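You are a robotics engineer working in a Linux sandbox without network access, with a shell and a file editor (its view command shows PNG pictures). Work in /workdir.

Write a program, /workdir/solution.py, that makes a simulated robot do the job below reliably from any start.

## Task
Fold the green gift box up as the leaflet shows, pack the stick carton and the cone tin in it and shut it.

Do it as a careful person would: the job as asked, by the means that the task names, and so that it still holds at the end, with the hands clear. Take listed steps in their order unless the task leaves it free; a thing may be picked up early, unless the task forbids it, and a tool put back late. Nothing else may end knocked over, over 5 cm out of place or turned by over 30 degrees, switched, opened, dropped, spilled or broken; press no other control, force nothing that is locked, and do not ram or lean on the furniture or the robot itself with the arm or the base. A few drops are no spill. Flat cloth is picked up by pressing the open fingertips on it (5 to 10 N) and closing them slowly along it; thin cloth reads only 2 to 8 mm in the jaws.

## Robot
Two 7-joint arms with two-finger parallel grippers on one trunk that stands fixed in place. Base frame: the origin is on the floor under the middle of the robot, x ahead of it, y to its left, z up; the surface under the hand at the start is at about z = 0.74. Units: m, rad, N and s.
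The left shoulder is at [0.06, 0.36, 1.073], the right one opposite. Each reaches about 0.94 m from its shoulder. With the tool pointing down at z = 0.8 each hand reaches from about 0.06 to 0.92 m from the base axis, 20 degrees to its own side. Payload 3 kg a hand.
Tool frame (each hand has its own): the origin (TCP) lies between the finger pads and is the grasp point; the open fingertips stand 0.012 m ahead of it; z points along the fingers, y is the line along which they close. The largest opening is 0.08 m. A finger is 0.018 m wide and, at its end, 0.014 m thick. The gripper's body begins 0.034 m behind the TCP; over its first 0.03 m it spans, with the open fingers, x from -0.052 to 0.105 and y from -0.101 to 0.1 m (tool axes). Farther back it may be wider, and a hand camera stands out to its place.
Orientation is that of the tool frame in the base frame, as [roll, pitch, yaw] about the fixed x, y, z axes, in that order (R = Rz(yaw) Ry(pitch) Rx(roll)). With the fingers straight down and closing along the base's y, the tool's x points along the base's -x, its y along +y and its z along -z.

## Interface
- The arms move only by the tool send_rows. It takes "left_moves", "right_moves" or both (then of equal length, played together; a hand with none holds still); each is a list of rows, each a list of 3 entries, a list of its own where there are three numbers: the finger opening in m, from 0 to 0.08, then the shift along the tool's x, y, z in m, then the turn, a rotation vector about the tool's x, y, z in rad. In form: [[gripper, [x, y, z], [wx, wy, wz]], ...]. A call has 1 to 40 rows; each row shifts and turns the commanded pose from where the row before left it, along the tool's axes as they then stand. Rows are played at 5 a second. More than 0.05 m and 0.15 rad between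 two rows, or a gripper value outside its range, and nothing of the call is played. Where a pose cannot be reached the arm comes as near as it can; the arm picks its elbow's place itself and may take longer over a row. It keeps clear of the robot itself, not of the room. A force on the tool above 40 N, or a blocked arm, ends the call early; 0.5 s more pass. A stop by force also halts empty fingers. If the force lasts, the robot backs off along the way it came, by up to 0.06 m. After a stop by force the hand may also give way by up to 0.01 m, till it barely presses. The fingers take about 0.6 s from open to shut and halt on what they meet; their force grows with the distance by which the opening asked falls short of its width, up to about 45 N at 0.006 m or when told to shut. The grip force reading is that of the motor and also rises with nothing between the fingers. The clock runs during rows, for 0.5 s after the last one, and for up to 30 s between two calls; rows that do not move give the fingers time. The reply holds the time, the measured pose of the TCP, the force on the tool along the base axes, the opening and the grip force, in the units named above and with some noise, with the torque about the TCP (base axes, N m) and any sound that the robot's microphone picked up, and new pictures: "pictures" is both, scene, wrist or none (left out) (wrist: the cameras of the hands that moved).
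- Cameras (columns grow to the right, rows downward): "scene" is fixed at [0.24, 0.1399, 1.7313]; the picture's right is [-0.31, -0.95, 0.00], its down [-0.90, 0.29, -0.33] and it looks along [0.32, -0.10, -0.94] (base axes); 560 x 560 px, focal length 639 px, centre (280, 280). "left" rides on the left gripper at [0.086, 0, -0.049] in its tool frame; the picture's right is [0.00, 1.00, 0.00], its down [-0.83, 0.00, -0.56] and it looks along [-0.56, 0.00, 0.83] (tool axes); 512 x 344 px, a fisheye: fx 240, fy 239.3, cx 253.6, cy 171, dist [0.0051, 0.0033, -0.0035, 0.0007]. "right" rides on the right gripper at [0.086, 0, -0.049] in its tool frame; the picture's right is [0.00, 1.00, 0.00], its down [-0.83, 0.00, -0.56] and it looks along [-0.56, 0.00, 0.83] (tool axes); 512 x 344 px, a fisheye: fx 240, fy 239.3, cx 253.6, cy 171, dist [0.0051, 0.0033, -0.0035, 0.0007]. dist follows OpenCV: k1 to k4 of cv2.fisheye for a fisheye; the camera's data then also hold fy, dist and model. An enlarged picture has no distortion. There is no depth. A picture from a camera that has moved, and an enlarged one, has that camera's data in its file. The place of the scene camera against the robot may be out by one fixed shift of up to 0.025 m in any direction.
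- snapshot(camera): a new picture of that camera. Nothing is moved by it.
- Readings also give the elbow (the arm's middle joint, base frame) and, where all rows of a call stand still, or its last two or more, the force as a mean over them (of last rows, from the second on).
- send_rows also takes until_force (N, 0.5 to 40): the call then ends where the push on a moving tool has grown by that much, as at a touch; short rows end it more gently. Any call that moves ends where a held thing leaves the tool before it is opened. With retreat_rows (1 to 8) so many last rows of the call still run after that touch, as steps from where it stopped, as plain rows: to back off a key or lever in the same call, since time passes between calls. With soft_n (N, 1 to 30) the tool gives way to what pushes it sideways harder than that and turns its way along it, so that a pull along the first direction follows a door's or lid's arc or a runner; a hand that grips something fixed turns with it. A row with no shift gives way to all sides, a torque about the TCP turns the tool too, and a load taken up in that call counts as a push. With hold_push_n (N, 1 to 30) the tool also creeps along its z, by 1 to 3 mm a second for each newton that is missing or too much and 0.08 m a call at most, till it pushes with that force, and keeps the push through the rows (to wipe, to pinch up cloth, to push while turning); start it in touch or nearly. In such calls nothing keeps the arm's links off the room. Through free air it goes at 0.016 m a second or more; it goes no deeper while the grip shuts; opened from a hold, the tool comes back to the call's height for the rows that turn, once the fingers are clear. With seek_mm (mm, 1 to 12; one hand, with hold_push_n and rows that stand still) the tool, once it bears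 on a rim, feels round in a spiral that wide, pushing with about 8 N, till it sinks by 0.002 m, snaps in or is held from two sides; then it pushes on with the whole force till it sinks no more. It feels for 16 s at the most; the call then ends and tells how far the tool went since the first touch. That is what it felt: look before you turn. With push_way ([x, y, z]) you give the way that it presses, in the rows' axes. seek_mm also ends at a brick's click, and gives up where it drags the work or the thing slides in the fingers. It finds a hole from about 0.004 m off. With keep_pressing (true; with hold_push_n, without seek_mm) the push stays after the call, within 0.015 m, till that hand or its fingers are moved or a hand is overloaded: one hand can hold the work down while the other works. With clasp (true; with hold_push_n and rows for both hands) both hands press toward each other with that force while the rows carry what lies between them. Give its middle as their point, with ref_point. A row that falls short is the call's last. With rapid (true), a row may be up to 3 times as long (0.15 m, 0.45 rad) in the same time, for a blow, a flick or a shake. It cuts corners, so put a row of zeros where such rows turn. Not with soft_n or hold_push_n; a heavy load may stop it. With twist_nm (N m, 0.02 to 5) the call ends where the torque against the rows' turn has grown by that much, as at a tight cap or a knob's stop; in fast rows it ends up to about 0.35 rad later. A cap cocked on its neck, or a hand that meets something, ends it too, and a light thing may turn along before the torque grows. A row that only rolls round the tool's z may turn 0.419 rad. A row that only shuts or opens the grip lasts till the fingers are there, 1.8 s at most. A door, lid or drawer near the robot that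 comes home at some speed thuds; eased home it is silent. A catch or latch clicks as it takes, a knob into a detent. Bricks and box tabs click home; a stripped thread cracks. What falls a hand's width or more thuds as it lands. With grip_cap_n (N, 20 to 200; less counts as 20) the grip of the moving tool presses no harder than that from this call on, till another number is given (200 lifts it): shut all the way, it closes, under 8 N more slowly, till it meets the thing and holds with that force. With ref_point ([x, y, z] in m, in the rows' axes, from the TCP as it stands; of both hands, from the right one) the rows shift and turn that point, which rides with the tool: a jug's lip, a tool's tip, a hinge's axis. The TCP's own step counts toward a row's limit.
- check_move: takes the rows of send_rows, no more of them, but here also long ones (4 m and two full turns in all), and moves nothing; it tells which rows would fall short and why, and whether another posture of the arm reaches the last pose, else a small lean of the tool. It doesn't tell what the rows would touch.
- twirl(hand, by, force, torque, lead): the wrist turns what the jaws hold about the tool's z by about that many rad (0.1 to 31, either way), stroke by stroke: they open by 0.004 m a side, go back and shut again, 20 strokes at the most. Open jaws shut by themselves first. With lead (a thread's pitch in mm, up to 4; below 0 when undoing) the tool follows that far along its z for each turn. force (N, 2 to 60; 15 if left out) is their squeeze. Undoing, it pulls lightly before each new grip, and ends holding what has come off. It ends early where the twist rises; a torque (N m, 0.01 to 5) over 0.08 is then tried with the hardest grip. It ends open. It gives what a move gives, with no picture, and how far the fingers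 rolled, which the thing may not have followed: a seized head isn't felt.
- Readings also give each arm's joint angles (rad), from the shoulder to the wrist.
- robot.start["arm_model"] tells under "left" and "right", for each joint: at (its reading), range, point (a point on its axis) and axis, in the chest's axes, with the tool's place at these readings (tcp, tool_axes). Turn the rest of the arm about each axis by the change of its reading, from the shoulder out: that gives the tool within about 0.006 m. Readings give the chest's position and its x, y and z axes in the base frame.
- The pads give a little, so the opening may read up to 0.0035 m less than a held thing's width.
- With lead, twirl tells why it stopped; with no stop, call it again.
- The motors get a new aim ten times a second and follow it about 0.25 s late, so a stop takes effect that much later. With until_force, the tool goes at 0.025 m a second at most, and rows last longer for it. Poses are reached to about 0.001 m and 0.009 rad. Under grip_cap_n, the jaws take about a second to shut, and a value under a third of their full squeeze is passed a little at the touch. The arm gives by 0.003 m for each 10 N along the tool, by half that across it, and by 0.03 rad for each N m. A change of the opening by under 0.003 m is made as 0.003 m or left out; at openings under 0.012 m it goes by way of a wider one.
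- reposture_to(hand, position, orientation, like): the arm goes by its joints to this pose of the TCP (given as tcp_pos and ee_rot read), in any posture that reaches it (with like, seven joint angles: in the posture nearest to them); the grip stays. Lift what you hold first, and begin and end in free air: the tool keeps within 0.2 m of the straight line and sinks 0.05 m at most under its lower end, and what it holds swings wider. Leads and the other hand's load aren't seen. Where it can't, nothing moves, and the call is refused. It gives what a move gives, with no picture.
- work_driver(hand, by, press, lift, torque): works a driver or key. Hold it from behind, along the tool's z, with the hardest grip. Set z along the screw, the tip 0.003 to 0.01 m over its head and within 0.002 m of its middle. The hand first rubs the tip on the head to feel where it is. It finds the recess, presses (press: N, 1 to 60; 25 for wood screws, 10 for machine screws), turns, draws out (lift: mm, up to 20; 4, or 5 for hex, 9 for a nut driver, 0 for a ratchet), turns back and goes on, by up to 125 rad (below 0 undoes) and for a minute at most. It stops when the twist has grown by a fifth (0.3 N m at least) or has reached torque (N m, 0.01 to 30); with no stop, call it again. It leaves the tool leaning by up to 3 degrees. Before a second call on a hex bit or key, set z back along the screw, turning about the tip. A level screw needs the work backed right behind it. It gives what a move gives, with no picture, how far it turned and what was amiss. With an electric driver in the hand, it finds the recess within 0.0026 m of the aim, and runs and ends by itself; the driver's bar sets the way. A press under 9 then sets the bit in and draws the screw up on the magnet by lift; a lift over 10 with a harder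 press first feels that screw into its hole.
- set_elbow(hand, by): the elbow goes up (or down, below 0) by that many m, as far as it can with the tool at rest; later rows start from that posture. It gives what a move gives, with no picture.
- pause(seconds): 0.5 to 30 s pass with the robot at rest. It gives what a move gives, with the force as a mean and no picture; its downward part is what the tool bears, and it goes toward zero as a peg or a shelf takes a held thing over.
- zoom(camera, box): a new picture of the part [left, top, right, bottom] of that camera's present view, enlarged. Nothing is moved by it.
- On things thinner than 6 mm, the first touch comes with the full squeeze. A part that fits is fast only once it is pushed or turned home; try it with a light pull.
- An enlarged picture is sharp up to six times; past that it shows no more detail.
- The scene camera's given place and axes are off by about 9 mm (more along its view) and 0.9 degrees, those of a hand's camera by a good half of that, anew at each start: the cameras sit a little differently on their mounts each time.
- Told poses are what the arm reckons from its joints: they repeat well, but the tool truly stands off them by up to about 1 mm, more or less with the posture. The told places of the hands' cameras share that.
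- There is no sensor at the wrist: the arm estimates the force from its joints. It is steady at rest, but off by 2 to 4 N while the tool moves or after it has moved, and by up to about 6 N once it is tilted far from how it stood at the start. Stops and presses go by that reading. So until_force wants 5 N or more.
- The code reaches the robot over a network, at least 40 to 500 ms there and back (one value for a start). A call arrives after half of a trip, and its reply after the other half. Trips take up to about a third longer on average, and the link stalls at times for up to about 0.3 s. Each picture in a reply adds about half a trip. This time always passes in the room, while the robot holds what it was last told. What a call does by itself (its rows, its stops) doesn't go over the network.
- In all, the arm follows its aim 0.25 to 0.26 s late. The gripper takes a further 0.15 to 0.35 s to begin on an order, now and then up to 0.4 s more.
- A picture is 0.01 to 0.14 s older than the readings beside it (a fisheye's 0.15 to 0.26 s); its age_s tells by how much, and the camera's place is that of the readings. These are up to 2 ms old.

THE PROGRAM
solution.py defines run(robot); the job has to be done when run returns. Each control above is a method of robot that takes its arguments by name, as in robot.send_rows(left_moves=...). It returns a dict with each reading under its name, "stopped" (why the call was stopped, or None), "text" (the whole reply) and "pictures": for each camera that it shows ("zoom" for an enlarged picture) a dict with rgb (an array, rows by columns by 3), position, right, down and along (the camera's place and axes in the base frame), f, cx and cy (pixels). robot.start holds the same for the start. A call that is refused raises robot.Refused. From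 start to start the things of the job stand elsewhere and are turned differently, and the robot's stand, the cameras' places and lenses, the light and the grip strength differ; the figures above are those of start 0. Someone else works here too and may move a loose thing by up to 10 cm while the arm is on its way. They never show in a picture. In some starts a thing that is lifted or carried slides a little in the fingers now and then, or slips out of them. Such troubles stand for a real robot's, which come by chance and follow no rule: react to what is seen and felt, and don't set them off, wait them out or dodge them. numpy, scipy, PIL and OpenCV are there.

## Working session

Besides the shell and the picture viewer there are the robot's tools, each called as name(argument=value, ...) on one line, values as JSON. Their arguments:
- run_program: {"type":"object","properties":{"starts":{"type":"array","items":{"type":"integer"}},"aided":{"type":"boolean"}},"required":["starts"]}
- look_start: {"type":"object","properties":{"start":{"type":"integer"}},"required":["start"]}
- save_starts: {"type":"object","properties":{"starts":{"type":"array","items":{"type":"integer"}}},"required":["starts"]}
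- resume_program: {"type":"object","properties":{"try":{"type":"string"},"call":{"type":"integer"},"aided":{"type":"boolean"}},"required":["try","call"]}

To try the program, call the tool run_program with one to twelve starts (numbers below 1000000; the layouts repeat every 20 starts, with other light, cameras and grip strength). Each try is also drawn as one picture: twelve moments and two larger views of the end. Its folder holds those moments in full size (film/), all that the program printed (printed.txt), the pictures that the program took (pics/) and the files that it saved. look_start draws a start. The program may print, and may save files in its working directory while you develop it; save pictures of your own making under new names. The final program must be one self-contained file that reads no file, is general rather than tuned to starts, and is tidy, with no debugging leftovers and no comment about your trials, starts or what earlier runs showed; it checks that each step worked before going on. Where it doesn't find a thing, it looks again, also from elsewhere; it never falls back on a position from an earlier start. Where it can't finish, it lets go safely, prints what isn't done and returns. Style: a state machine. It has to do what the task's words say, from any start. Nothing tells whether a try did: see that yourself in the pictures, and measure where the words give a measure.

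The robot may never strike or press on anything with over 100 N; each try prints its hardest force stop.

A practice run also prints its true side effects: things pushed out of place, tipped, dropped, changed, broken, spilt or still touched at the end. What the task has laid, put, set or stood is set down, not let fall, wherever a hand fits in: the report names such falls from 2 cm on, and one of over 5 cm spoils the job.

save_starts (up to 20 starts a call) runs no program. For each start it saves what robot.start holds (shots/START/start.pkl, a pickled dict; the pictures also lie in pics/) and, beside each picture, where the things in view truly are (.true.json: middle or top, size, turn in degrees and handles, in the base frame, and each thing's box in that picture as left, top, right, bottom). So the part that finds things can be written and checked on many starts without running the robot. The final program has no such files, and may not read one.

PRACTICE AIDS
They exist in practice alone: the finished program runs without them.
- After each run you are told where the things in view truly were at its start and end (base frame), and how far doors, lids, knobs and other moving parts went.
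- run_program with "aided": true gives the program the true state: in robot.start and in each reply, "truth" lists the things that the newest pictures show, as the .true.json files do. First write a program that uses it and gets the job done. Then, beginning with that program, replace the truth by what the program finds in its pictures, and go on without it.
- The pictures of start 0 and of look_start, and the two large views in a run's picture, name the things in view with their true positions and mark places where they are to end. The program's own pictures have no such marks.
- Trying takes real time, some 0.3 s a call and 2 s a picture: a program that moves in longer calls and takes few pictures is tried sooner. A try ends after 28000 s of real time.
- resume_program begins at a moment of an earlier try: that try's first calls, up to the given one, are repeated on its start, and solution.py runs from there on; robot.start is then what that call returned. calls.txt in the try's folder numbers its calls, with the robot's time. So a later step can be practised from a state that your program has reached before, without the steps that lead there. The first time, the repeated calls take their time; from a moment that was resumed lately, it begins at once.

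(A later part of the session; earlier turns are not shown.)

```bash
cd /workdir; wc -l src/*.py; cat src/p3_arms.py
```

```text
  216 src/p1_geom.py
  258 src/p2_vision.py
  132 src/p2b_things.py
  140 src/p3_arms.py
  175 src/p4_poses.py
  243 src/p5_job.py
  429 src/p6_steps.py
 1593 total
# ---------------------------------------------------------------- moving

def to(s, pose, rows=1, step=40.0):
    """A waypoint of one hand, reached in at least so many rows of at most this step."""
    return {s: pose, "rows": rows, "step": step}


def both(pose_of, rows=1, step=40.0):
    return {LEFT: pose_of(LEFT), RIGHT: pose_of(RIGHT), "rows": rows, "step": step}


def through(s, poses, step=40.0):
    return [to(s, pose, step=step) for pose in poses]


def grip(s, gap):
    return {s: Pose(None, None, gap)}


def rest(rows=1):
    return {"rows": rows}


def rotation_vector(a, b):
    return Rotation.from_matrix(a.T @ b).as_rotvec()


def outward_turn(s, pose):
    """How far a hand's camera is turned from the robot towards the hand's own side."""
    return (s * np.degrees(np.arctan2(-pose.R[1, 0], -pose.R[0, 0])) + 110) % 360 - 110


def rows_between(start, ways):
    """The poses of both hands, row by row, along a list of waypoints."""
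    path, now = [], start
    for way in ways:
        goal = {s: Pose(*(old if new is None else new for old, new in zip(now[s], way.get(s, now[s]))))
                for s in NAME}
        swings, turns, count = {}, {}, way.get("rows", 1)
        for s in NAME:
            swing = s * (outward_turn(s, goal[s]) - outward_turn(s, now[s]))
            swings[s] = swing if abs(swing) > 120 else 0.0
            turns[s] = rotation_vector(turn(z=swings[s]) @ now[s].R, goal[s].R)
            count = max(count, np.linalg.norm(goal[s].p - now[s].p) / way.get("step", 40.0),
                        (np.linalg.norm(turns[s]) + np.radians(abs(swings[s]))) / 0.13)
        count = int(np.ceil(count - 1e-6))
        path += [{s: Pose(now[s].p + t * (goal[s].p - now[s].p),
                          turn(z=t * swings[s]) @ now[s].R @ cv2.Rodrigues(t * turns[s])[0], goal[s].gap)
                  for s in NAME} for t in np.arange(1, count + 1) / count]
        now = goal
    return path


class Arms:
    """Both arms, with the poses that they were last told to take."""

    def __init__(self, robot):
        self.robot, self.reply, self.heard = robot, robot.start, ""
        self.offset = {s: np.zeros(3) for s in NAME}
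        self.aim = {s: self.measured(s) for s in NAME}
        self.load = None

    def correct(self, s, offset):
        """Notes by how much a hand truly stands off the place that its arm tells."""
        self.aim = {**self.aim, s: self.aim[s].moved(offset - self.offset[s])}
        self.offset[s] = offset

    def measured(self, s):
        axes = Rotation.from_euler("xyz", self.reply[f"{NAME[s]}_ee_rot"]).as_matrix()
        return Pose(1000 * vec(*self.reply[f"{NAME[s]}_tcp_pos"]) - TABLE + self.offset[s], axes, self.width(s))

    def width(self, s):
        return float(np.clip(1000 * self.reply[f"{NAME[s]}_width"], 0, 80))

    def lag(self, s):
        """How far a hand is held off its aim."""
        return self.measured(s).p - self.aim[s].p

    def move(self, *ways, resumes=0, **options):
        """Follows waypoints. After a stop by force it takes up the way again, so many times."""
        movers = hands = [s for s in NAME if any(s in way for way in ways)] or [LEFT]
        path, self.heard = rows_between(self.aim, ways), ""
        while path:
            batch = path[:40]
            self.reply = self.robot.send_rows(**{f"{NAME[s]}_moves": self._rows(s, batch) for s in hands}, **options)
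            text = self.reply["text"]
            self.heard += " ".join(re.findall(r"heard:.*", text))
            stop = re.search(r"(?:stopped|ended) \D*(\d+).*", text)
            if not stop and "out of reach" not in text:
                self.aim, path = batch[-1], path[40:]
                continue
            emptied = bool(stop) and "left the tool" in stop[0]
            for s in hands if emptied or not stop else NAME:
                self.aim[s] = self.measured(s).opened(batch[min(int(stop[1]), len(batch)) - 1 if stop else -1][s].gap)
            if not stop:
                raise Trouble("a pose was out of reach")
            if emptied and self.load:
                self.load = None
                raise Trouble("an item slipped from the fingers")
            if not emptied:
                if resumes == 0:
                    raise Trouble("a hand met something")
                resumes, hands = resumes - 1, list(NAME)
            path = path[min(int(stop[1]), len(batch)) - 1:]
            holds = [to(s, path[0][s], step=2) for s in hands if s not in movers]
            path = rows_between(self.aim, [*holds, {**path[0], "step": 2.0}]) + path[1:]

    def work(self, *ways, **options):
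        """The same in touch with the card, where a brief jolt is no reason to give up."""
        self.move(*ways, resumes=2, **options)

    def _rows(self, s, path):
        poses = [self.aim[s]] + [row[s] for row in path]
        return [[b.gap / 1000, (a.R.T @ (b.p - a.p) / 1000).tolist(), rotation_vector(a.R, b.R).tolist()]
                for a, b in zip(poses, poses[1:])]

    def reposture(self, s, pose):
        """Goes to a pose with the elbow up and the wrist well bent."""
        try:
            self.reply = self.robot.reposture_to(
                hand=NAME[s], position=((pose.p - self.offset[s] + TABLE) / 1000).tolist(),
                orientation=Rotation.from_matrix(pose.R).as_euler("xyz").tolist(),
                like=[0.1, 0.3, 0.0, 2.3, 0.0, 0.5, 0.1 - np.radians(outward_turn(s, pose))])
        except self.robot.Refused:
            self.move(to(s, pose))
            return
        if self.reply["stopped"]:
            self.aim = {h: self.measured(h).opened(self.aim[h].gap) for h in NAME}
            raise Trouble("a hand met something")
        self.aim = {**self.aim, s: pose.opened(self.aim[s].gap)}

    def wait(self, seconds):
        self.robot.pause(seconds=seconds)

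    def views(self, *sides):
        """New pictures from the cameras of these hands."""
        hands = {s: self.measured(s) for s in NAME}
        return [View(self.robot.snapshot(camera=NAME[s])["pictures"][NAME[s]], s, hands) for s in sides]
```

```bash
cd /workdir; cat src/p5_job.py
```

```text
# ---------------------------------------------------------------- keeping track of things

class Bench:
    """The arms, what is known of the things on the table, and the holds that the steps share."""

    def __init__(self, robot):
        self.arms = Arms(robot)
        self.card, self.slack = {}, {}
        self.desk = None
        self.items, self.packed = {}, []

    @property
    def box(self):
        return frame_of(self.card)

    def expect(self, angles, slack):
        """Notes the angles at which panels should now stand, and by how much they may not."""
        self.card.update(angles)
        self.slack.update(dict.fromkeys(angles, slack))

    def require(self, name, low, high=180):
        if not low <= self.card[name] <= high:
            raise Trouble(f"the {name} stands at {self.card[name]:.0f} degrees")

    def look(self, *sides, scan=None):
        """Finds the box again; `scan` names panels that may stand anywhere in a range of angles."""
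        views = self.arms.views(*sides)
        self.card = follow_card(views, self.card, self.slack, scan or {})
        return views

    def overlook(self, *sides):
        """Brings hands that are clear of the box to its sides, in a good posture."""
        poses = {s: overlook_pose(self.box, s) for s in sides}
        self.arms.move(poses)
        for s in sides:
            joints = self.arms.reply[f"{NAME[s]}_joint angles"]
            if max(abs(joints[2]), abs(joints[4])) > 0.4:
                self.arms.reposture(s, poses[s])

    def let_go(self):
        """Frees both hands from whatever they touch and lifts them clear."""
        arms = self.arms
        if arms.load:
            self.set_down()
        for s in NAME:
            pose = arms.measured(s).opened(arms.aim[s].gap)
            if pose.p[2] > 190 and arms.width(s) > 60:
                continue
            if arms.width(s) > 1.5:
                pose = pose.opened(max(pose.gap, 40))
            free = pose.drawn_back(60)
            arms.work(to(s, pose, 2), rest(3), to(s, free, step=15), to(s, free.raised(max(0, 260 - free.p[2]))))

    def touch_table(self, pose_at, sides):
        """The height at which fingertips that come down meet the table; 0 where they are beyond its edge."""
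        self.arms.work(*({s: pose_at(s, z) for s in sides} | rest(rows) for z, rows in ((10, 1), (2.5, 2), (-3, 5))),
                       rest())
        return {s: self.arms.lag(s)[2] - 3 if self.arms.lag(s)[2] > 1.2 else 0.0 for s in sides}

    def pin(self, s, pose, depth, pull=0.0):
        """Presses the card to the table; `pull` is the force along Y that the hand will bear."""
        sink = unit((SHOULDER[s] - pose.p) * (1, 1, 0)) * (0.5, 0.28, 0) - UP
        brace = self.box.R @ vec(0, pull, 0) * (0.42, 0.3, 0)
        self.arms.work(to(s, pose.raised(10)), to(s, pose.raised(2.5), 2), to(s, pose, 2),
                       to(s, pose.moved(2.5 * sink), 2), to(s, pose.moved(depth * sink + brace), 3), rest(2))
        if not depth - 2.2 < self.arms.lag(s)[2] < depth + 4:
            raise Trouble("the fingertips did not land on the card")

    def unpin(self, s, pose, height):
        self.arms.work(to(s, pose.raised(3), 3), to(s, pose.raised(3 + height)))

    def pinch(self, s, thickness):
        self.arms.work(grip(s, 0), rest(3))
        if abs(self.arms.width(s) - thickness) > 1.8:
            raise Trouble("the fingers missed the card")

    def hold_front(self, s):
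        """Takes the front wall between the fingers and presses the box down by it."""
        box = self.box
        self.arms.move(to(s, box.hand((s * 150, -70, 140), -90 + s * 90, side=s * 15, gap=40)),
                       to(s, front_grip_pose(box, s, 100)), to(s, front_grip_pose(box, s, 29), step=25))
        self.pinch(s, CARD)
        self.arms.work(to(s, front_grip_pose(box, s, 25), 3), rest())
        return box

    def release_front(self, s, box):
        self.arms.work(to(s, front_grip_pose(box, s, 29), 2), grip(s, 40), rest(2),
                       to(s, front_grip_pose(box, s, 110)), to(s, front_grip_pose(box, s, 140).moved(box.R[:, 0] * s * 110)))

    def hold_tuck(self, s):
        """Takes the tuck flap from above, stands the lid upright and presses the box down by it."""
        box, arms = self.box, self.arms
        angle = self.card["back"] + 0.7 * self.card["lid"]
        arms.move(to(s, box.hand((s * 160, 20, 275), -90 + s * 80, side=s * 10, gap=80)),
                  to(s, tuck_grip_pose(box, s, angle, 255)), to(s, tuck_grip_pose(box, s, angle, 203), step=25))
        self.pinch(s, CARD)
        arms.work(to(s, tuck_grip_pose(box, s, angle, 200.5), 2),
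                  *through(s, (tuck_grip_pose(box, s, a, 200.5) for a in np.linspace(angle, 90, 5)[1:])),
                  to(s, tuck_grip_pose(box, s, 90, 199.5)), rest())
        self.expect({"back": 89.5, "lid": 0.5}, 1.0)
        return box

    def release_tuck(self, s, box):
        self.arms.work(to(s, tuck_grip_pose(box, s, 90, 203), 2), grip(s, 80), rest(2),
                       to(s, tuck_grip_pose(box, s, 90, 260)),
                       to(s, box.hand((s * 200, 10, 270), -90 + s * 75, side=s * 10)))

    # ------------------------------------------------------------ the items

    def on_desk(self):
        desk = self.desk
        return footprint(WORLD, (desk.edge - 20, desk.end - 20), (desk.foot + 60, desk.end + 1220))

    def note_items(self, views, items=(CARTON, TIN)):
        """Takes the items' places from pictures; tells whether all were seen whole."""
        sightings = {item: best_sighting(views, self.card, item, self.on_desk()) for item in items}
        for item, seen in sightings.items():
            if seen and (seen.whole or item not in self.items):
                self.items[item] = seen.frame
        return all(seen and seen.whole for seen in sightings.values())

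    def search_item(self, item):
        """Looks over the table from several places till the item shows."""
        self.items.pop(item, None)
        for x, y, outward in ((400, 220, 0), (480, 330, 0), (560, 300, 150), (520, 250, -40)):
            self.arms.move(both(lambda s: survey_pose(s, x, self.box.o[1] / 2 - s * y, 290, outward, -10 * cs(outward)[0])))
            if self.note_items(self.arms.views(*NAME), [item]):
                break
        self.overlook(*NAME)
        if item not in self.items:
            raise Trouble(f"the {item.name} was not found")

    def hand_for(self, item):
        return LEFT if self.items[item].o[1] > self.box.o[1] else RIGHT

    def room(self):
        """How far each cell lies from things that are tall enough to meet a hand."""
        desk = self.desk
        tall = footprint(WORLD, (desk.foot + 15, desk.middle - 225), (2000, desk.middle + 225))
        tall |= GRID[..., 1] < desk.end - 20
        if self.card.get("front", 0) > 30:
            tall |= footprint(self.box, (-150, -62), (150, 66))
        return cv2.distanceTransform((~tall).astype(np.uint8), cv2.DIST_L2, 5) * CELL

    def grasp_pose(self, s, item, offset):
        """The open hand round an item, `offset` from its middle, turned so that it has room."""
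        lying, room = self.items[item], self.room()
        if item is TIN:
            cameras = [180 + s * outward for outward in (0, 45, 90, -45, 135)]
        else:
            cameras = [lying.yaw, lying.yaw + 180]
        poses = [WORLD.hand((*(lying.o[:2] + offset * cs(camera)), 9), camera, gap=80) for camera in cameras]
        outline = vec((-52, 0, 0), (110, 0, 0), *((x, y, 0) for x in (-20, 20) for y in (-101, -50, 50, 101)))

        def merit(pose):
            i, j = ((pose.p + outline @ pose.R.T - GRID[0, 0])[:, :2] / CELL).clip(0, vec(*room.shape) - 1).astype(int).T
            turned = outward_turn(s, pose)
            return (min(room[i, j].min(), 25) - abs(turned - 30) / 20 - 50 * (not -55 < turned < 190)
                    - max(0, from_shoulder(s, pose.p) - 770))

        return max(poses, key=merit)

    def pick(self, item, offset=0.0):
        """Takes an item off the table, after a last look from just above it. Gives the hand."""
        arms = self.arms
        for _ in range(4):
            if item not in self.items:
                self.search_item(item)
            s, before = self.hand_for(item), self.items[item]
            pose = self.grasp_pose(s, item, offset)
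            arms.move(to(s, pose.raised(130)), to(s, pose.raised(65)))
            seen = best_sighting(arms.views(s), self.card, item, self.on_desk())
            if seen:
                self.items[item] = seen.frame
                if seen.whole and np.linalg.norm(seen.frame.o - before.o) < 25 and self.hand_for(item) == s:
                    break
            arms.move(to(s, pose.raised(170)))
            if not self.note_items(arms.views(s), [item]) and not seen:
                self.overlook(s)
                del self.items[item]
        else:
            raise Trouble(f"the {item.name} was not seen clearly")
        pose = self.grasp_pose(s, item, offset)
        arms.move(to(s, pose.raised(45)), to(s, pose.raised(16)))
        arms.move(to(s, pose, 3), until_force=12)
        arms.move(grip(s, 0), rest(4), grip_cap_n=20)
        if abs(arms.width(s) - (item.width - 1.3)) > 3:
            raise Trouble(f"the fingers missed the {item.name}")
        arms.load = s, pose.opened(0)
        del self.items[item]
        return s

    def put(self, gap, clear):
        """Opens the hand that holds an item and takes it away to a pose."""
        s, self.arms.load = self.arms.load[0], None
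        self.arms.move(grip(s, gap), rest(2))
        self.arms.move(to(s, clear.opened(gap), step=30), grip_cap_n=200)

    def set_down(self, pose=None):
        """Sets the held item on the table, by default where it was taken."""
        s, pose = self.arms.load[0], pose or self.arms.load[1]
        height = max(60, self.arms.aim[s].p[2] - pose.p[2])
        self.arms.move(to(s, self.arms.aim[s].raised(pose.p[2] + height - self.arms.aim[s].p[2])),
                       to(s, pose.raised(height)), to(s, pose.raised(10)), to(s, pose.raised(0.3), 3), rest())
        self.put(80, pose.raised(120))

    def park(self, item, busy):
        """Moves an item to the nearest bare spot outside a part of the table."""
        s, lying, desk = self.hand_for(item), self.items[item], self.desk
        for other, frame in self.items.items():
            if other is not item:
                busy = busy | grown(under_item(other, frame), 70)
        free = ~grown(busy, 15) & grown(desk.bare | grown(under_item(item, lying), 30), -15)
        handy = (self.room() > 125) & (from_shoulder(s, GRID) < 700) & (GRID[..., 0] > 330)
        handy &= s * (self.second_place().o[1] - GRID[..., 1]) > 290
        options = []
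        for yaw in (0, 90):
            size = np.ceil(vec(item.width, item.length)[::1 if yaw else -1] / CELL).astype(int)
            spots = GRID[handy & (cv2.erode(free.astype(np.uint8), np.ones(size)) > 0)]
            cost = np.linalg.norm(spots - lying.o, axis=1) + abs(wrap(yaw - lying.yaw, 180))
            if len(spots):
                options.append((cost.min(), Frame(*spots[np.argmin(cost), :2], yaw)))
        if not options:
            raise Trouble(f"there is no room to put the {item.name} aside")
        spot = min(options, key=lambda option: option[0])[1]
        s = self.pick(item)
        taken = self.arms.load[1]
        outward = wrap(s * (spot.yaw - 180) - 45, 180) + 45 if item is CARTON else outward_turn(s, taken)
        self.set_down(WORLD.hand((*spot.o[:2], 9), 180 + s * outward, gap=0))
        self.items[item] = spot
        self.note_items(self.arms.views(s), [item])
        self.overlook(s)

    def first_place(self):
        """Where the front and back walls are raised: the front edge well on the table or well off it."""
        edge = self.desk.edge
        return Frame(max(385, edge + (145 if edge < 285 else 80)), ramp(edge, (300, 380), (-20, -60)), -90)

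    def second_place(self):
        """Where the rest is done."""
        return Frame(max(min(480, self.desk.foot - 240), self.desk.edge + 85), 60, -90)
```

```bash
cd /workdir; cat src/p6_steps.py
```

```text
# ---------------------------------------------------------------- the steps

def front_edge_arc(box, hinge, table):
    """Poses in which the left fingers bear on the front wall's edge while it swings up."""
    def pose(angle, squeeze, depth=0.0, lean=0.0):
        c, sn = cs(angle)
        edge = vec(hinge, table + 1.5) + (60.2 - squeeze) * vec(-c, sn) - 1.5 * vec(sn, c)
        return front_pose(box, *(edge + depth * cs(min(lean, 90 - angle))[::-1] * (1, -1)), lean)
    return pose


class Job(Bench):
    """Each state begins and ends with the hands free, checks its result and names the next state."""

    def survey(self):
        """Finds the card, the items and the table, and measures how the hands' cameras sit."""
        arms = self.arms
        arms.move(both(lambda s: survey_pose(s, 400, -s * 210, 290, fwd=-15)))
        views = arms.views(*NAME)
        card = search_card(views, {"x": 520, "y": 0, "yaw": 0}, 350, 180)
        card = fit_card(views, card, {"x": 30, "y": 30, "yaw": 10})
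        x, y, _ = frame_of(card).world(0, 60, 0).clip((420, -150, 0), (580, 80, 0))
        for ahead, apart, outward, fwd, side in ((30, 190, 165, 12, 8), (0, 170, 90, 0, -10), (-50, 170, 0, -10, 5)):
            arms.move(both(lambda s: survey_pose(s, x + ahead, y - s * apart, 190, outward, fwd, side)))
            views += arms.views(*NAME)
        self.card = calibrate(views, card)
        if min(agreement([view], fit_card([view], self.card, {"x": 3, "y": 3, "yaw": 1}, (5, 3))) for view in views) < 0.6:
            self.card = {}
            raise Trouble("the flat card was not seen clearly")
        for s in NAME:
            arms.correct(s, vec(self.card[s, 6], self.card[s, 7], 0))
        self.desk = map_desk(views, self.card)
        self.note_items(views)
        return "clear"

    def needed_room(self):
        """The part of the table that the card and the fingers will still sweep."""
        first, second = self.first_place(), self.second_place()
        busy = footprint(second, (-370, -70), (370, 70)) | footprint(second, (-250, -200), (250, 100))
        for t in np.linspace(0, 1, 5):
            busy |= footprint(Frame(*(first.o + t * (second.o - first.o))[:2], -90), (-245, -125), (245, 70))
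        if "front" not in self.card:
            path, sense = next_slide(self.box, first, self.desk)
            if sense < 0:
                path += next_slide(path[-1], first, self.desk)[0]
            for frame in path[::3] + [first]:
                busy |= grown(under_card(frame) | footprint(frame, (-195, 110), (195, 145)), 12)
        return busy

    def clear_room(self):
        """Puts aside the items that lie in the way; tells whether there were any."""
        for item in (CARTON, TIN):
            if item not in self.items:
                self.search_item(item)
        busy = self.needed_room()
        in_way = [item for item, frame in self.items.items() if (busy & under_item(item, frame)).any()]
        for item in in_way:
            self.park(item, busy)
        return bool(in_way)

    def clear(self):
        self.clear_room()
        return "align"

    def align(self):
        """Slides the flat card, by the notches beside its wings, to where both hands can work on it."""
        arms, goal = self.arms, self.first_place()
        path, sense = next_slide(self.box, goal, self.desk)
        swing = wrap(path[-1].yaw - path[0].yaw)

        def strain(s, camera):
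            turned = outward_turn(s, path[0].hand((0, 0, 0), camera))
            return max(abs(turned - 65), abs(turned + s * swing - 65))

        camera = {s: min((-90, 90), key=lambda c: strain(s, c)) for s in NAME}

        def notch(frame, out, z):
            return lambda s: notch_pose(frame, s, sense * s, camera[s], out, z[s] if isinstance(z, dict) else z)

        arms.move(both(notch(path[0], 33, 150)), both(notch(path[0], 33, 90)))
        self.note_items(self.look(*NAME))
        box = self.box
        if np.linalg.norm(box.o - path[0].o) > 15 or abs(wrap(box.yaw - path[0].yaw)) > 5:
            arms.move(both(notch(path[0], 33, 190)))
            return "clear"
        path = slide_path(box, path[-1], self.desk)
        arms.move(both(notch(box, 33, 12)))
        table = self.touch_table(lambda s, z: notch(box, 33, z)(s), NAME)
        z = {s: table[s] + 0.7 for s in NAME}
        arms.work(both(notch(box, 33, z)), both(notch(box, 0, z), step=8),
                  *(both(notch(frame, 0, z), step=11) for frame in path[1:]), rest(),
                  both(notch(path[-1], 13, 2.5), 2), both(notch(path[-1], 30, 130)))
        self.card.update(x=path[-1].o[0], y=path[-1].o[1], yaw=path[-1].yaw)
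        self.note_items(self.look(*NAME))
        self.overlook(*NAME)
        off = abs(goal.local(self.box.o))
        return "crease" if off[0] < 15 and off[1] < 10 and abs(wrap(self.box.yaw - goal.yaw)) < 4 else "clear"

    def feel_front_edge(self, table):
        """Pushes the left fingers against the front wall's edge; gives how far back it truly lies."""
        arms, box = self.arms, self.box
        arms.work(to(LEFT, front_pose(box, -120.7, table + 0.4)))
        for push in (3, 6):
            arms.work(to(LEFT, front_pose(box, push - 116.7, table), step=1.2), rest())
            resisted = -arms.lag(LEFT) @ box.R[:, 1]
            if resisted > 1.5:
                return push - resisted
        raise Trouble("the front edge was not felt")

    def reach_front(self, y, lean):
        """Pins the card with the right hand and brings the left one to the table before it."""
        arms, box = self.arms, self.box
        if outward_turn(RIGHT, arms.aim[RIGHT]) < 150:
            arms.move({RIGHT: box.hand((140, y + 30, 150), 10, gap=70), LEFT: front_pose(box, -140, 130)})
        arms.move({RIGHT: pin_pose(box, y, lean).raised(65), LEFT: front_pose(box, -140, 80)})
        self.look(*NAME)
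        if np.linalg.norm(self.box.o - box.o) > 15:
            self.overlook(*NAME)
            raise Displaced
        self.pin(RIGHT, pin_pose(self.box, y, lean), 11, -4)
        self.expect({"back": self.card.get("back", 0) + self.card.pop("pitch", 0)}, 3)
        self.slack.pop("pitch", None)
        arms.move(to(LEFT, front_pose(self.box, -135, 50)))
        self.look(LEFT)
        box = self.box
        arms.move(to(LEFT, front_pose(box, -123, 14)))
        return self.touch_table(lambda s, z: front_pose(box, -122, z), [LEFT])[LEFT] - 0.1

    def crease(self):
        """Creases the back hinge by tipping the base up, so that the lid's end will stand off the table."""
        arms = self.arms
        table = self.reach_front(70, 25)
        box, hinge = self.box, vec(56.5 + self.feel_front_edge(table), table + 1.5)

        def pose(angle, squeeze):
            wall = cs(angle + ramp(angle, (0, 22, 30), (0, 9, 10)))
            edge = hinge + (113 * cs(angle) + (60.2 - squeeze) * wall) * (-1, 1) - 1.5 * wall[::-1]
            return front_pose(box, *edge, ramp(angle, (12, 45), (0, 20)))

        angles = (0, 0.3, 0.8, 1.5, 2.5, 4, 6, 8, 10, 12.5, 15, 17.5, 20, 22.5, 25, 28, 31, 34, 37, 40, 44, 48, 52)
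        arms.work(*through(LEFT, (pose(a, ramp(a, (0, 8), (3, 4.3))) for a in angles)), rest(6),
                  *through(LEFT, (pose(44, 2), pose(36, 0), pose(28, -6), front_pose(box, -135, 90, 10))))
        self.unpin(RIGHT, pin_pose(box, 70, 25), 60)
        self.expect({"pitch": 16}, 3)
        self.expect({"back": 0, "front": 0}, 2)
        self.look(*NAME, scan={"pitch": (0, 30)})
        self.require("pitch", 9)
        return "front"

    def front(self):
        """Raises the front wall, in two pushes, and overbends it till it stays upright."""
        arms = self.arms
        table = self.reach_front(14, 26)
        box, hinge = self.box, -56.5
        if self.card["front"] < 8:
            hinge += self.feel_front_edge(table)
            arc = front_edge_arc(box, hinge, table)
            angles = (0, 1, 2.5, 4.5, 7, 10, 13, 16, 20, 24, 28, 32, 36, 39)
            arms.work(*through(LEFT, (arc(a, ramp(a, (0, 15), (3.5, 5)), 0, ramp(a, (7, 39), (0, 12))) for a in angles)),
                      rest(5), *through(LEFT, (arc(30, 3, 0, 9), arc(18, 0, 0, 4), arc(12, -4, 0, 4))))
        arms.work(to(LEFT, front_pose(box, -130, 20, 4)))
        self.unpin(RIGHT, pin_pose(box, 14), 12)
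        self.pin(RIGHT, pin_pose(box, 32), 8, -1.5)
        arc = front_edge_arc(box, hinge, table)

        def pose(a):
            return arc(a, ramp(a, (11, 20, 45, 70), (1.5, 3, 3, 0)), ramp(a, (35, 70), (8, 12)),
                       ramp(a, (12, 50, 90, 145, 159), (0, 24, 32, 32, 30)))

        angles = (13, 16, 20, 25, 30, 36, 43, 51, 60, 70, 81, 92, 103, 113, 122, 129, 135, 140, 144, 148, 152, 156, 159)
        arms.work(*through(LEFT, (front_pose(box, -122, table + 4, 2), arc(11, -3, 8), arc(11, 0, 8))),
                  to(LEFT, pose(11), 2), *through(LEFT, map(pose, angles)))
        arms.wait(20)
        arms.work(*through(LEFT, map(pose, (148, 135, 120, 105, 90, 78))),
                  *through(LEFT, (front_pose(box, -95, 55, 22), front_pose(box, -110, 130, 10))))
        self.expect({"front": 91, "left front ear": -33, "right front ear": -33}, 5)
        self.look(*NAME, scan={"front": (0, 105)})
        self.unpin(RIGHT, pin_pose(box, 32), 110)
        self.expect({"pitch": self.card["back"], "back": 0}, 3)
        self.require("front", 75)
        return "back"

    def back(self):
        """Raises the back wall by the lid's end and overbends it till it stays upright."""
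        arms, box = self.arms, self.box

        def pin_at():
            return self.box.hand((-203, 0, 3), 180, gap=72)

        arms.move({RIGHT: rear_pose(box, 200, 240 if self.card["back"] > 30 else 170), LEFT: pin_at().raised(150)})
        arms.reposture(LEFT, pin_at().raised(130))
        arms.move({RIGHT: rear_pose(box, 286, 110), LEFT: pin_at().raised(70)})
        self.look(*NAME)
        if np.linalg.norm(self.box.o - box.o) > 15:
            raise Displaced
        pinned = pin_at()
        arms.move(to(LEFT, pinned.raised(45)))
        self.pin(LEFT, pinned, 8, 1.5)
        self.expect({"back": self.card["back"] + self.card.pop("pitch", 0)}, 3)
        self.slack.pop("pitch", None)
        self.look(*NAME)
        box = self.box

        def behind(angle, radius, lean):
            lid = cs(angle + ramp(radius, (61, 130, 200), (0, 6, 9.5)))
            spot = (56.5, 1.5) + min(radius, 61.2) * cs(angle) + max(radius - 61.2, 0) * lid + 1.5 * lid[::-1] * (1, -1)
            return rear_pose(box, *spot, lean)

        def at_end(angle):
            lean, flap = ramp(angle, (16, 24, 50, 70), (0, 8, 28, 42)), angle + ramp(angle, (18, 45), (0, 9))
            end = (56.5, 1.5) + 61.2 * cs(angle) + 163.9 * cs(flap) + 1.5 * cs(flap)[::-1] * (1, -1)
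            return rear_pose(box, *(end - ramp(angle, (25, 55), (24, 15)) * cs(min(lean, 90 - flap))[::-1]), lean)

        arms.move(to(RIGHT, rear_pose(box, 286, 70)), to(RIGHT, rear_pose(box, 284, 40)))
        arms.work(to(RIGHT, at_end(16), 3), *through(RIGHT, map(at_end, range(19, 65, 3))),
                  *through(RIGHT, (behind(a, 210, ramp(a, (64, 72), (38, 42))) for a in range(68, 105, 4))),
                  *through(RIGHT, (behind(104 + (210 - r) / 40, r, 42) for r in range(195, 40, -15))), rest(),
                  *through(RIGHT, (behind(a, 48, ramp(a, (114, 134), (40, 36)))
                                   for a in (114, 121, 128, 134, 139, 142, 145, 148, 151, 154, 156))))
        arms.wait(15)
        arms.work(*through(RIGHT, (behind(140, 48, 36), behind(120, 48, 38), behind(100, 48, 43),
                                   rear_pose(box, 110, 50, 45), rear_pose(box, 170, 60, 30))))
        self.unpin(LEFT, pinned, 90)
        arms.move({RIGHT: box.hand((210, 190, 130), 45, -10, 10, 80), LEFT: overlook_pose(box, LEFT)},
                  to(RIGHT, box.hand((260, 110, 150), 0, -6, 15)))
        self.overlook(*NAME)
        self.expect({"back": 85, "lid": 0, "left back ear": -8, "right back ear": -8}, 4)
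        self.look(*NAME, scan={"back": (10, 100)})
        self.require("back", 70, 100)
        return "shift"

    def shift(self):
        """Draws the box to where the hands can reach its sides."""
        self.note_items(self.look(*NAME))
        if self.clear_room():
            self.look(*NAME)
        start, goal = self.hold_front(LEFT), self.second_place()
        self.arms.work(to(LEFT, front_grip_pose(start, LEFT, 29.5), 2),
                       {LEFT: front_grip_pose(goal, LEFT, 29.5), RIGHT: overlook_pose(goal, RIGHT), "step": 12}, rest())
        self.card.update(x=goal.o[0], y=goal.o[1], yaw=goal.yaw)
        self.arms.work(to(LEFT, front_grip_pose(goal, LEFT, 25), 3), rest())
        self.push_ears(RIGHT, goal)
        return "left ears"

    def push_ears(self, s, held):
        """Folds both ears on one side in while the other hand holds the box, then lets go."""
        arms = self.arms
        self.look(s)
        for wall in ("back", "front"):
            name, box, angle = f"{NAME[s]} {wall} ear", self.box, min(self.card[wall] + 2, 90)
            if self.card[name] > 62:
                continue

            def pose(a):
                return ear_pose(box, s, wall, angle, a)

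            if wall == "back":
                arms.move(to(s, box.hand((s * 260, 110, 130), -90 + s * 90, -6, s * 20, 80)))
            first = 1.3 * min(self.card[name], 0) - 9
            arms.move(*through(s, (pose(first - 7).drawn_back(110), pose(first - 2).drawn_back(30), pose(first))))
            last, stays = ((130, 135, 138), 73) if wall == "back" else ((131, 139, 146, 150, 152), 87)
            arms.work(*through(s, map(pose, (*np.arange(first + 12, 24, 8), 28, 40, 53, 67, 82, 96, 110, 121, *last))), rest(14),
                      *through(s, map(pose, (130, 112, 94, 75, 55, 40))), to(s, pose(40).drawn_back(100)))
            self.expect({name: stays}, 4)
        self.overlook(s)
        self.release_front(-s, held)
        self.overlook(-s)
        self.look(*NAME, scan={f"{NAME[s]} {wall} ear": (-15, 100) for wall in ("back", "front")})
        for wall in ("back", "front"):
            self.require(f"{NAME[s]} {wall} ear", 55)

    def left_ears(self):
        self.push_ears(LEFT, self.hold_front(RIGHT))
        return "left side"

    def side(self, s):
        """Raises a side flap, folds it in over the ears and presses it till its tabs click home."""
        arms, name = self.arms, NAME[s]
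        held = self.hold_tuck(-s)
        self.look(s)
        box = self.box

        def holder(radius, roll=0.0):
            return {-s: tuck_grip_pose(held, -s, 90, radius, 0, roll)}

        def astride(x, z, gap):
            return box.hand((s * x, -8, z), gap=gap)

        arms.move(to(s, side_pose(box, s, 260, 100, 20)))
        arms.work(to(s, side_pose(box, s, 250, 30, 30)) | holder(203, 8.5), to(s, side_pose(box, s, 230, 18, 30), 2),
                  to(s, raising_pose(box, s, 0, 8.5), 3), rest(3),
                  *(to(s, raising_pose(box, s, 24 * t, 8.5 * (1 - t))) | holder(203, 8.5 * (1 - t))
                    for t in np.linspace(0.1, 1, 10)), holder(199.5) | rest(2), rest(),
                  *through(s, (raising_pose(box, s, a) for a in (27, 30, 34, 39, 44, 50, 56, 61, 66, 71, 76, 81, 86, 89))),
                  rest(3), *through(s, (folding_pose(box, s, *FOLD_OVER[0], gap) for gap in range(8, 65, 8))), rest(4))
        arms.work(*through(s, (folding_pose(box, s, *spot) for spot in FOLD_OVER[1:]), step=6), rest(2))
        arms.work(to(s, astride(100, 24, 35)), rest(2), to(s, astride(101, 24, 20)), rest(3),
                  to(s, astride(103, 24, 0)), rest(4))
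        doubled = 6.5 < arms.width(s) < 12
        if doubled:
            arms.work(to(s, astride(104, 24, 13)), rest(4), to(s, astride(104, 14, 13), 6), rest(2),
                      to(s, astride(104, 10, 13), 4), rest(3))
        clicked = "click" in arms.heard
        arms.work(to(s, astride(104, 20, 50)), rest(3), to(s, astride(104, 130, 50)))
        self.overlook(s)
        self.release_tuck(-s, held)
        self.overlook(-s)
        self.expect({f"{name} outer": 89.5, f"{name} top": 88.5, f"{name} inner": 91, f"{name} front ear": 89.5,
                     f"{name} back ear": 89.5, "front": 89, "back": 89.5, "lid": 0}, 1.0)
        self.look(*NAME)
        if not (doubled and clicked):
            raise Trouble(f"the {name} side did not lock")

    def left_side(self):
        self.side(LEFT)
        return "right side"

    def right_side(self):
        self.side(RIGHT)
        return "pack tin"

    def pack_tin(self):
        arms = self.arms
        s = self.pick(TIN)
        box = self.box
        spot = box.hand((s * 40, -20, 14.5), side=-s * 7, gap=0)
        arms.move(to(s, arms.aim[s].raised(100)), to(s, box.hand((s * 270, -40, 120))), to(s, box.hand((s * 40, -40, 115))),
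                  to(s, spot.raised(80)), to(s, spot.raised(15)), to(s, spot, 4), rest())
        self.put(60, spot.raised(115))
        self.overlook(s)
        self.look(*NAME)
        return "pack carton"

    def pack_carton(self):
        arms = self.arms
        s = self.pick(CARTON, 60)
        box = self.box
        spot = carton_pose(box, s, 0)
        above = spot.moved(box.R @ (0, -20, 110))
        arms.move(to(s, arms.aim[s].raised(140)), to(s, box.tool((s * 200, -60, 200), attitude(90 - s * 90, 10))),
                  to(s, above), to(s, spot.raised(30)), to(s, spot, 6), rest())
        self.put(44, above)
        self.overlook(s)
        self.look(*NAME)
        return "right wing"

    def wing(self, s):
        """Overbends a wing of the lid, so that it will pass inside the side wall."""
        arms, name = self.arms, f"{NAME[s]} wing"
        held = self.hold_tuck(-s)
        self.look(s)
        box = self.box

        def pose(a):
            return wing_pose(box, s, a)

        arms.move(to(s, box.hand((s * 260, 60, 190), -90 + s * 70, gap=0)),
                  *through(s, (pose(-35).drawn_back(90), pose(-30).drawn_back(30), pose(-25))))
        arms.work(*through(s, map(pose, (-5, 3, 10, 18, 28, 40, 53, 67, 82, 96, 110, 121, 130, 137, 144, 151, 158, 165))))
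        arms.wait(6)
        arms.work(*through(s, map(pose, (145, 125, 105, 85, 65, 45))), to(s, pose(45).drawn_back(100)))
        self.overlook(s)
        self.release_tuck(-s, held)
        self.overlook(-s)
        self.expect({name: 96}, 4)
        self.look(*NAME, scan={name: (0, 120)})
        self.require(name, 86)

    def right_wing(self):
        self.wing(RIGHT)
        return "left wing"

    def left_wing(self):
        self.wing(LEFT)
        return "tuck"

    def tuck(self):
        """Creases the tuck flap while the left hand holds the side wall."""
        arms, box = self.arms, self.box
        wall = box.hand((-105.2, -28, 46), fwd=25)
        clear = wall.raised(20).drawn_back(90)
        arms.move({LEFT: box.hand((-190, -55, 180), -100, 12, gap=50), RIGHT: box.hand((220, 30, 270), 0, 0, 20, 60)},
                  to(LEFT, clear), to(LEFT, wall.drawn_back(35)), to(LEFT, wall, step=20))
        self.pinch(LEFT, 9.5)
        arms.work(to(LEFT, wall.raised(-2), 2), rest())
        arms.move(*through(RIGHT, (box.hand((200, 56, 280), 180, 0, 35), crease_pose(box, 0).drawn_back(70))),
                  to(RIGHT, crease_pose(box, 0), step=25))
        self.pinch(RIGHT, CARD)
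        arms.work(to(RIGHT, crease_pose(box, 0, down=2), 2),
                  *through(RIGHT, (crease_pose(box, a, down=2) for a in (3, 7, 12, 18, 24, 31, 38, 45, 51, 57, 63, 68, 73, 78))))
        arms.wait(4)
        arms.work(*through(RIGHT, (crease_pose(box, a, down=ramp(a, (52, 78), (0, 2))) for a in (72, 65, 58, 52, 46))),
                  rest(2), grip(RIGHT, 40), rest(2), to(RIGHT, crease_pose(box, 46).drawn_back(70)))
        arms.work(to(LEFT, wall, 2), grip(LEFT, 50), rest(2), to(LEFT, wall.drawn_back(35)), to(LEFT, clear))
        self.overlook(*NAME)
        self.expect({"tuck": 43}, 4)
        self.look(*NAME, scan={"tuck": (0, 80)})
        self.require("tuck", 28)
        return "shut"

    def shut(self):
        """Bends the tuck flap under with one finger, leads it in behind the front wall and presses the lid home."""
        arms, box = self.arms, self.box

        def tucking(lid, tuck, lean=0.0, gap=60.0):
            return lid_pose(box, tucking_spot(lid, tuck, lean), lean, gap)

        arms.move(*through(RIGHT, (box.hand((200, 10, 260), -10, gap=60), tucking(0, 42).raised(50), tucking(0, 42).raised(5))))
        bends = ((0, 42), (0, 52), (0, 62), (1, 72), (4, 82), (8, 92), (13, 100), (19, 108), (25, 114), (31, 118))
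        gap, radius = 36.6, 76.8
        arms.work(*through(RIGHT, (tucking(*bend) for bend in bends), step=6), rest(2),
                  *through(RIGHT, (tucking(31, 118, gap=g) for g in (52, 45, gap))), rest(4),
                  *through(RIGHT, (tucking(a, 118, a - 31, gap) for a in (35, 40, 45, 50, 54, 58, 61, 64, 66)), step=6), rest(3))
        arms.work(*through(RIGHT, (pressing_pose(box, max(66.5, 66 + i), radius, 30 - 5 * i, gap + 4 * i) for i in range(7))),
                  rest(2), *through(RIGHT, (pressing_pose(box, a, radius, 0, gap + 24) for a in (74, 77, 80, 83, 86, 88, 90, 91, 92))))
        arms.wait(3)
        arms.work(*through(RIGHT, (pressing_pose(box, a, radius, 0, gap + 24) for a in (88, 84, 80, 70))),
                  to(RIGHT, pressing_pose(box, 70, radius, 0, gap + 24).raised(120)))
        self.overlook(RIGHT)
        self.expect({"lid": 90, "tuck": 90}, 1.5)
        self.look(*NAME, scan={"lid": (30, 92)})
        self.require("lid", 86)
        return "done"


def run(robot):
    job, state = Job(robot), "survey"
    while state != "done":
        state = getattr(job, state.replace(" ", "_"))()
```

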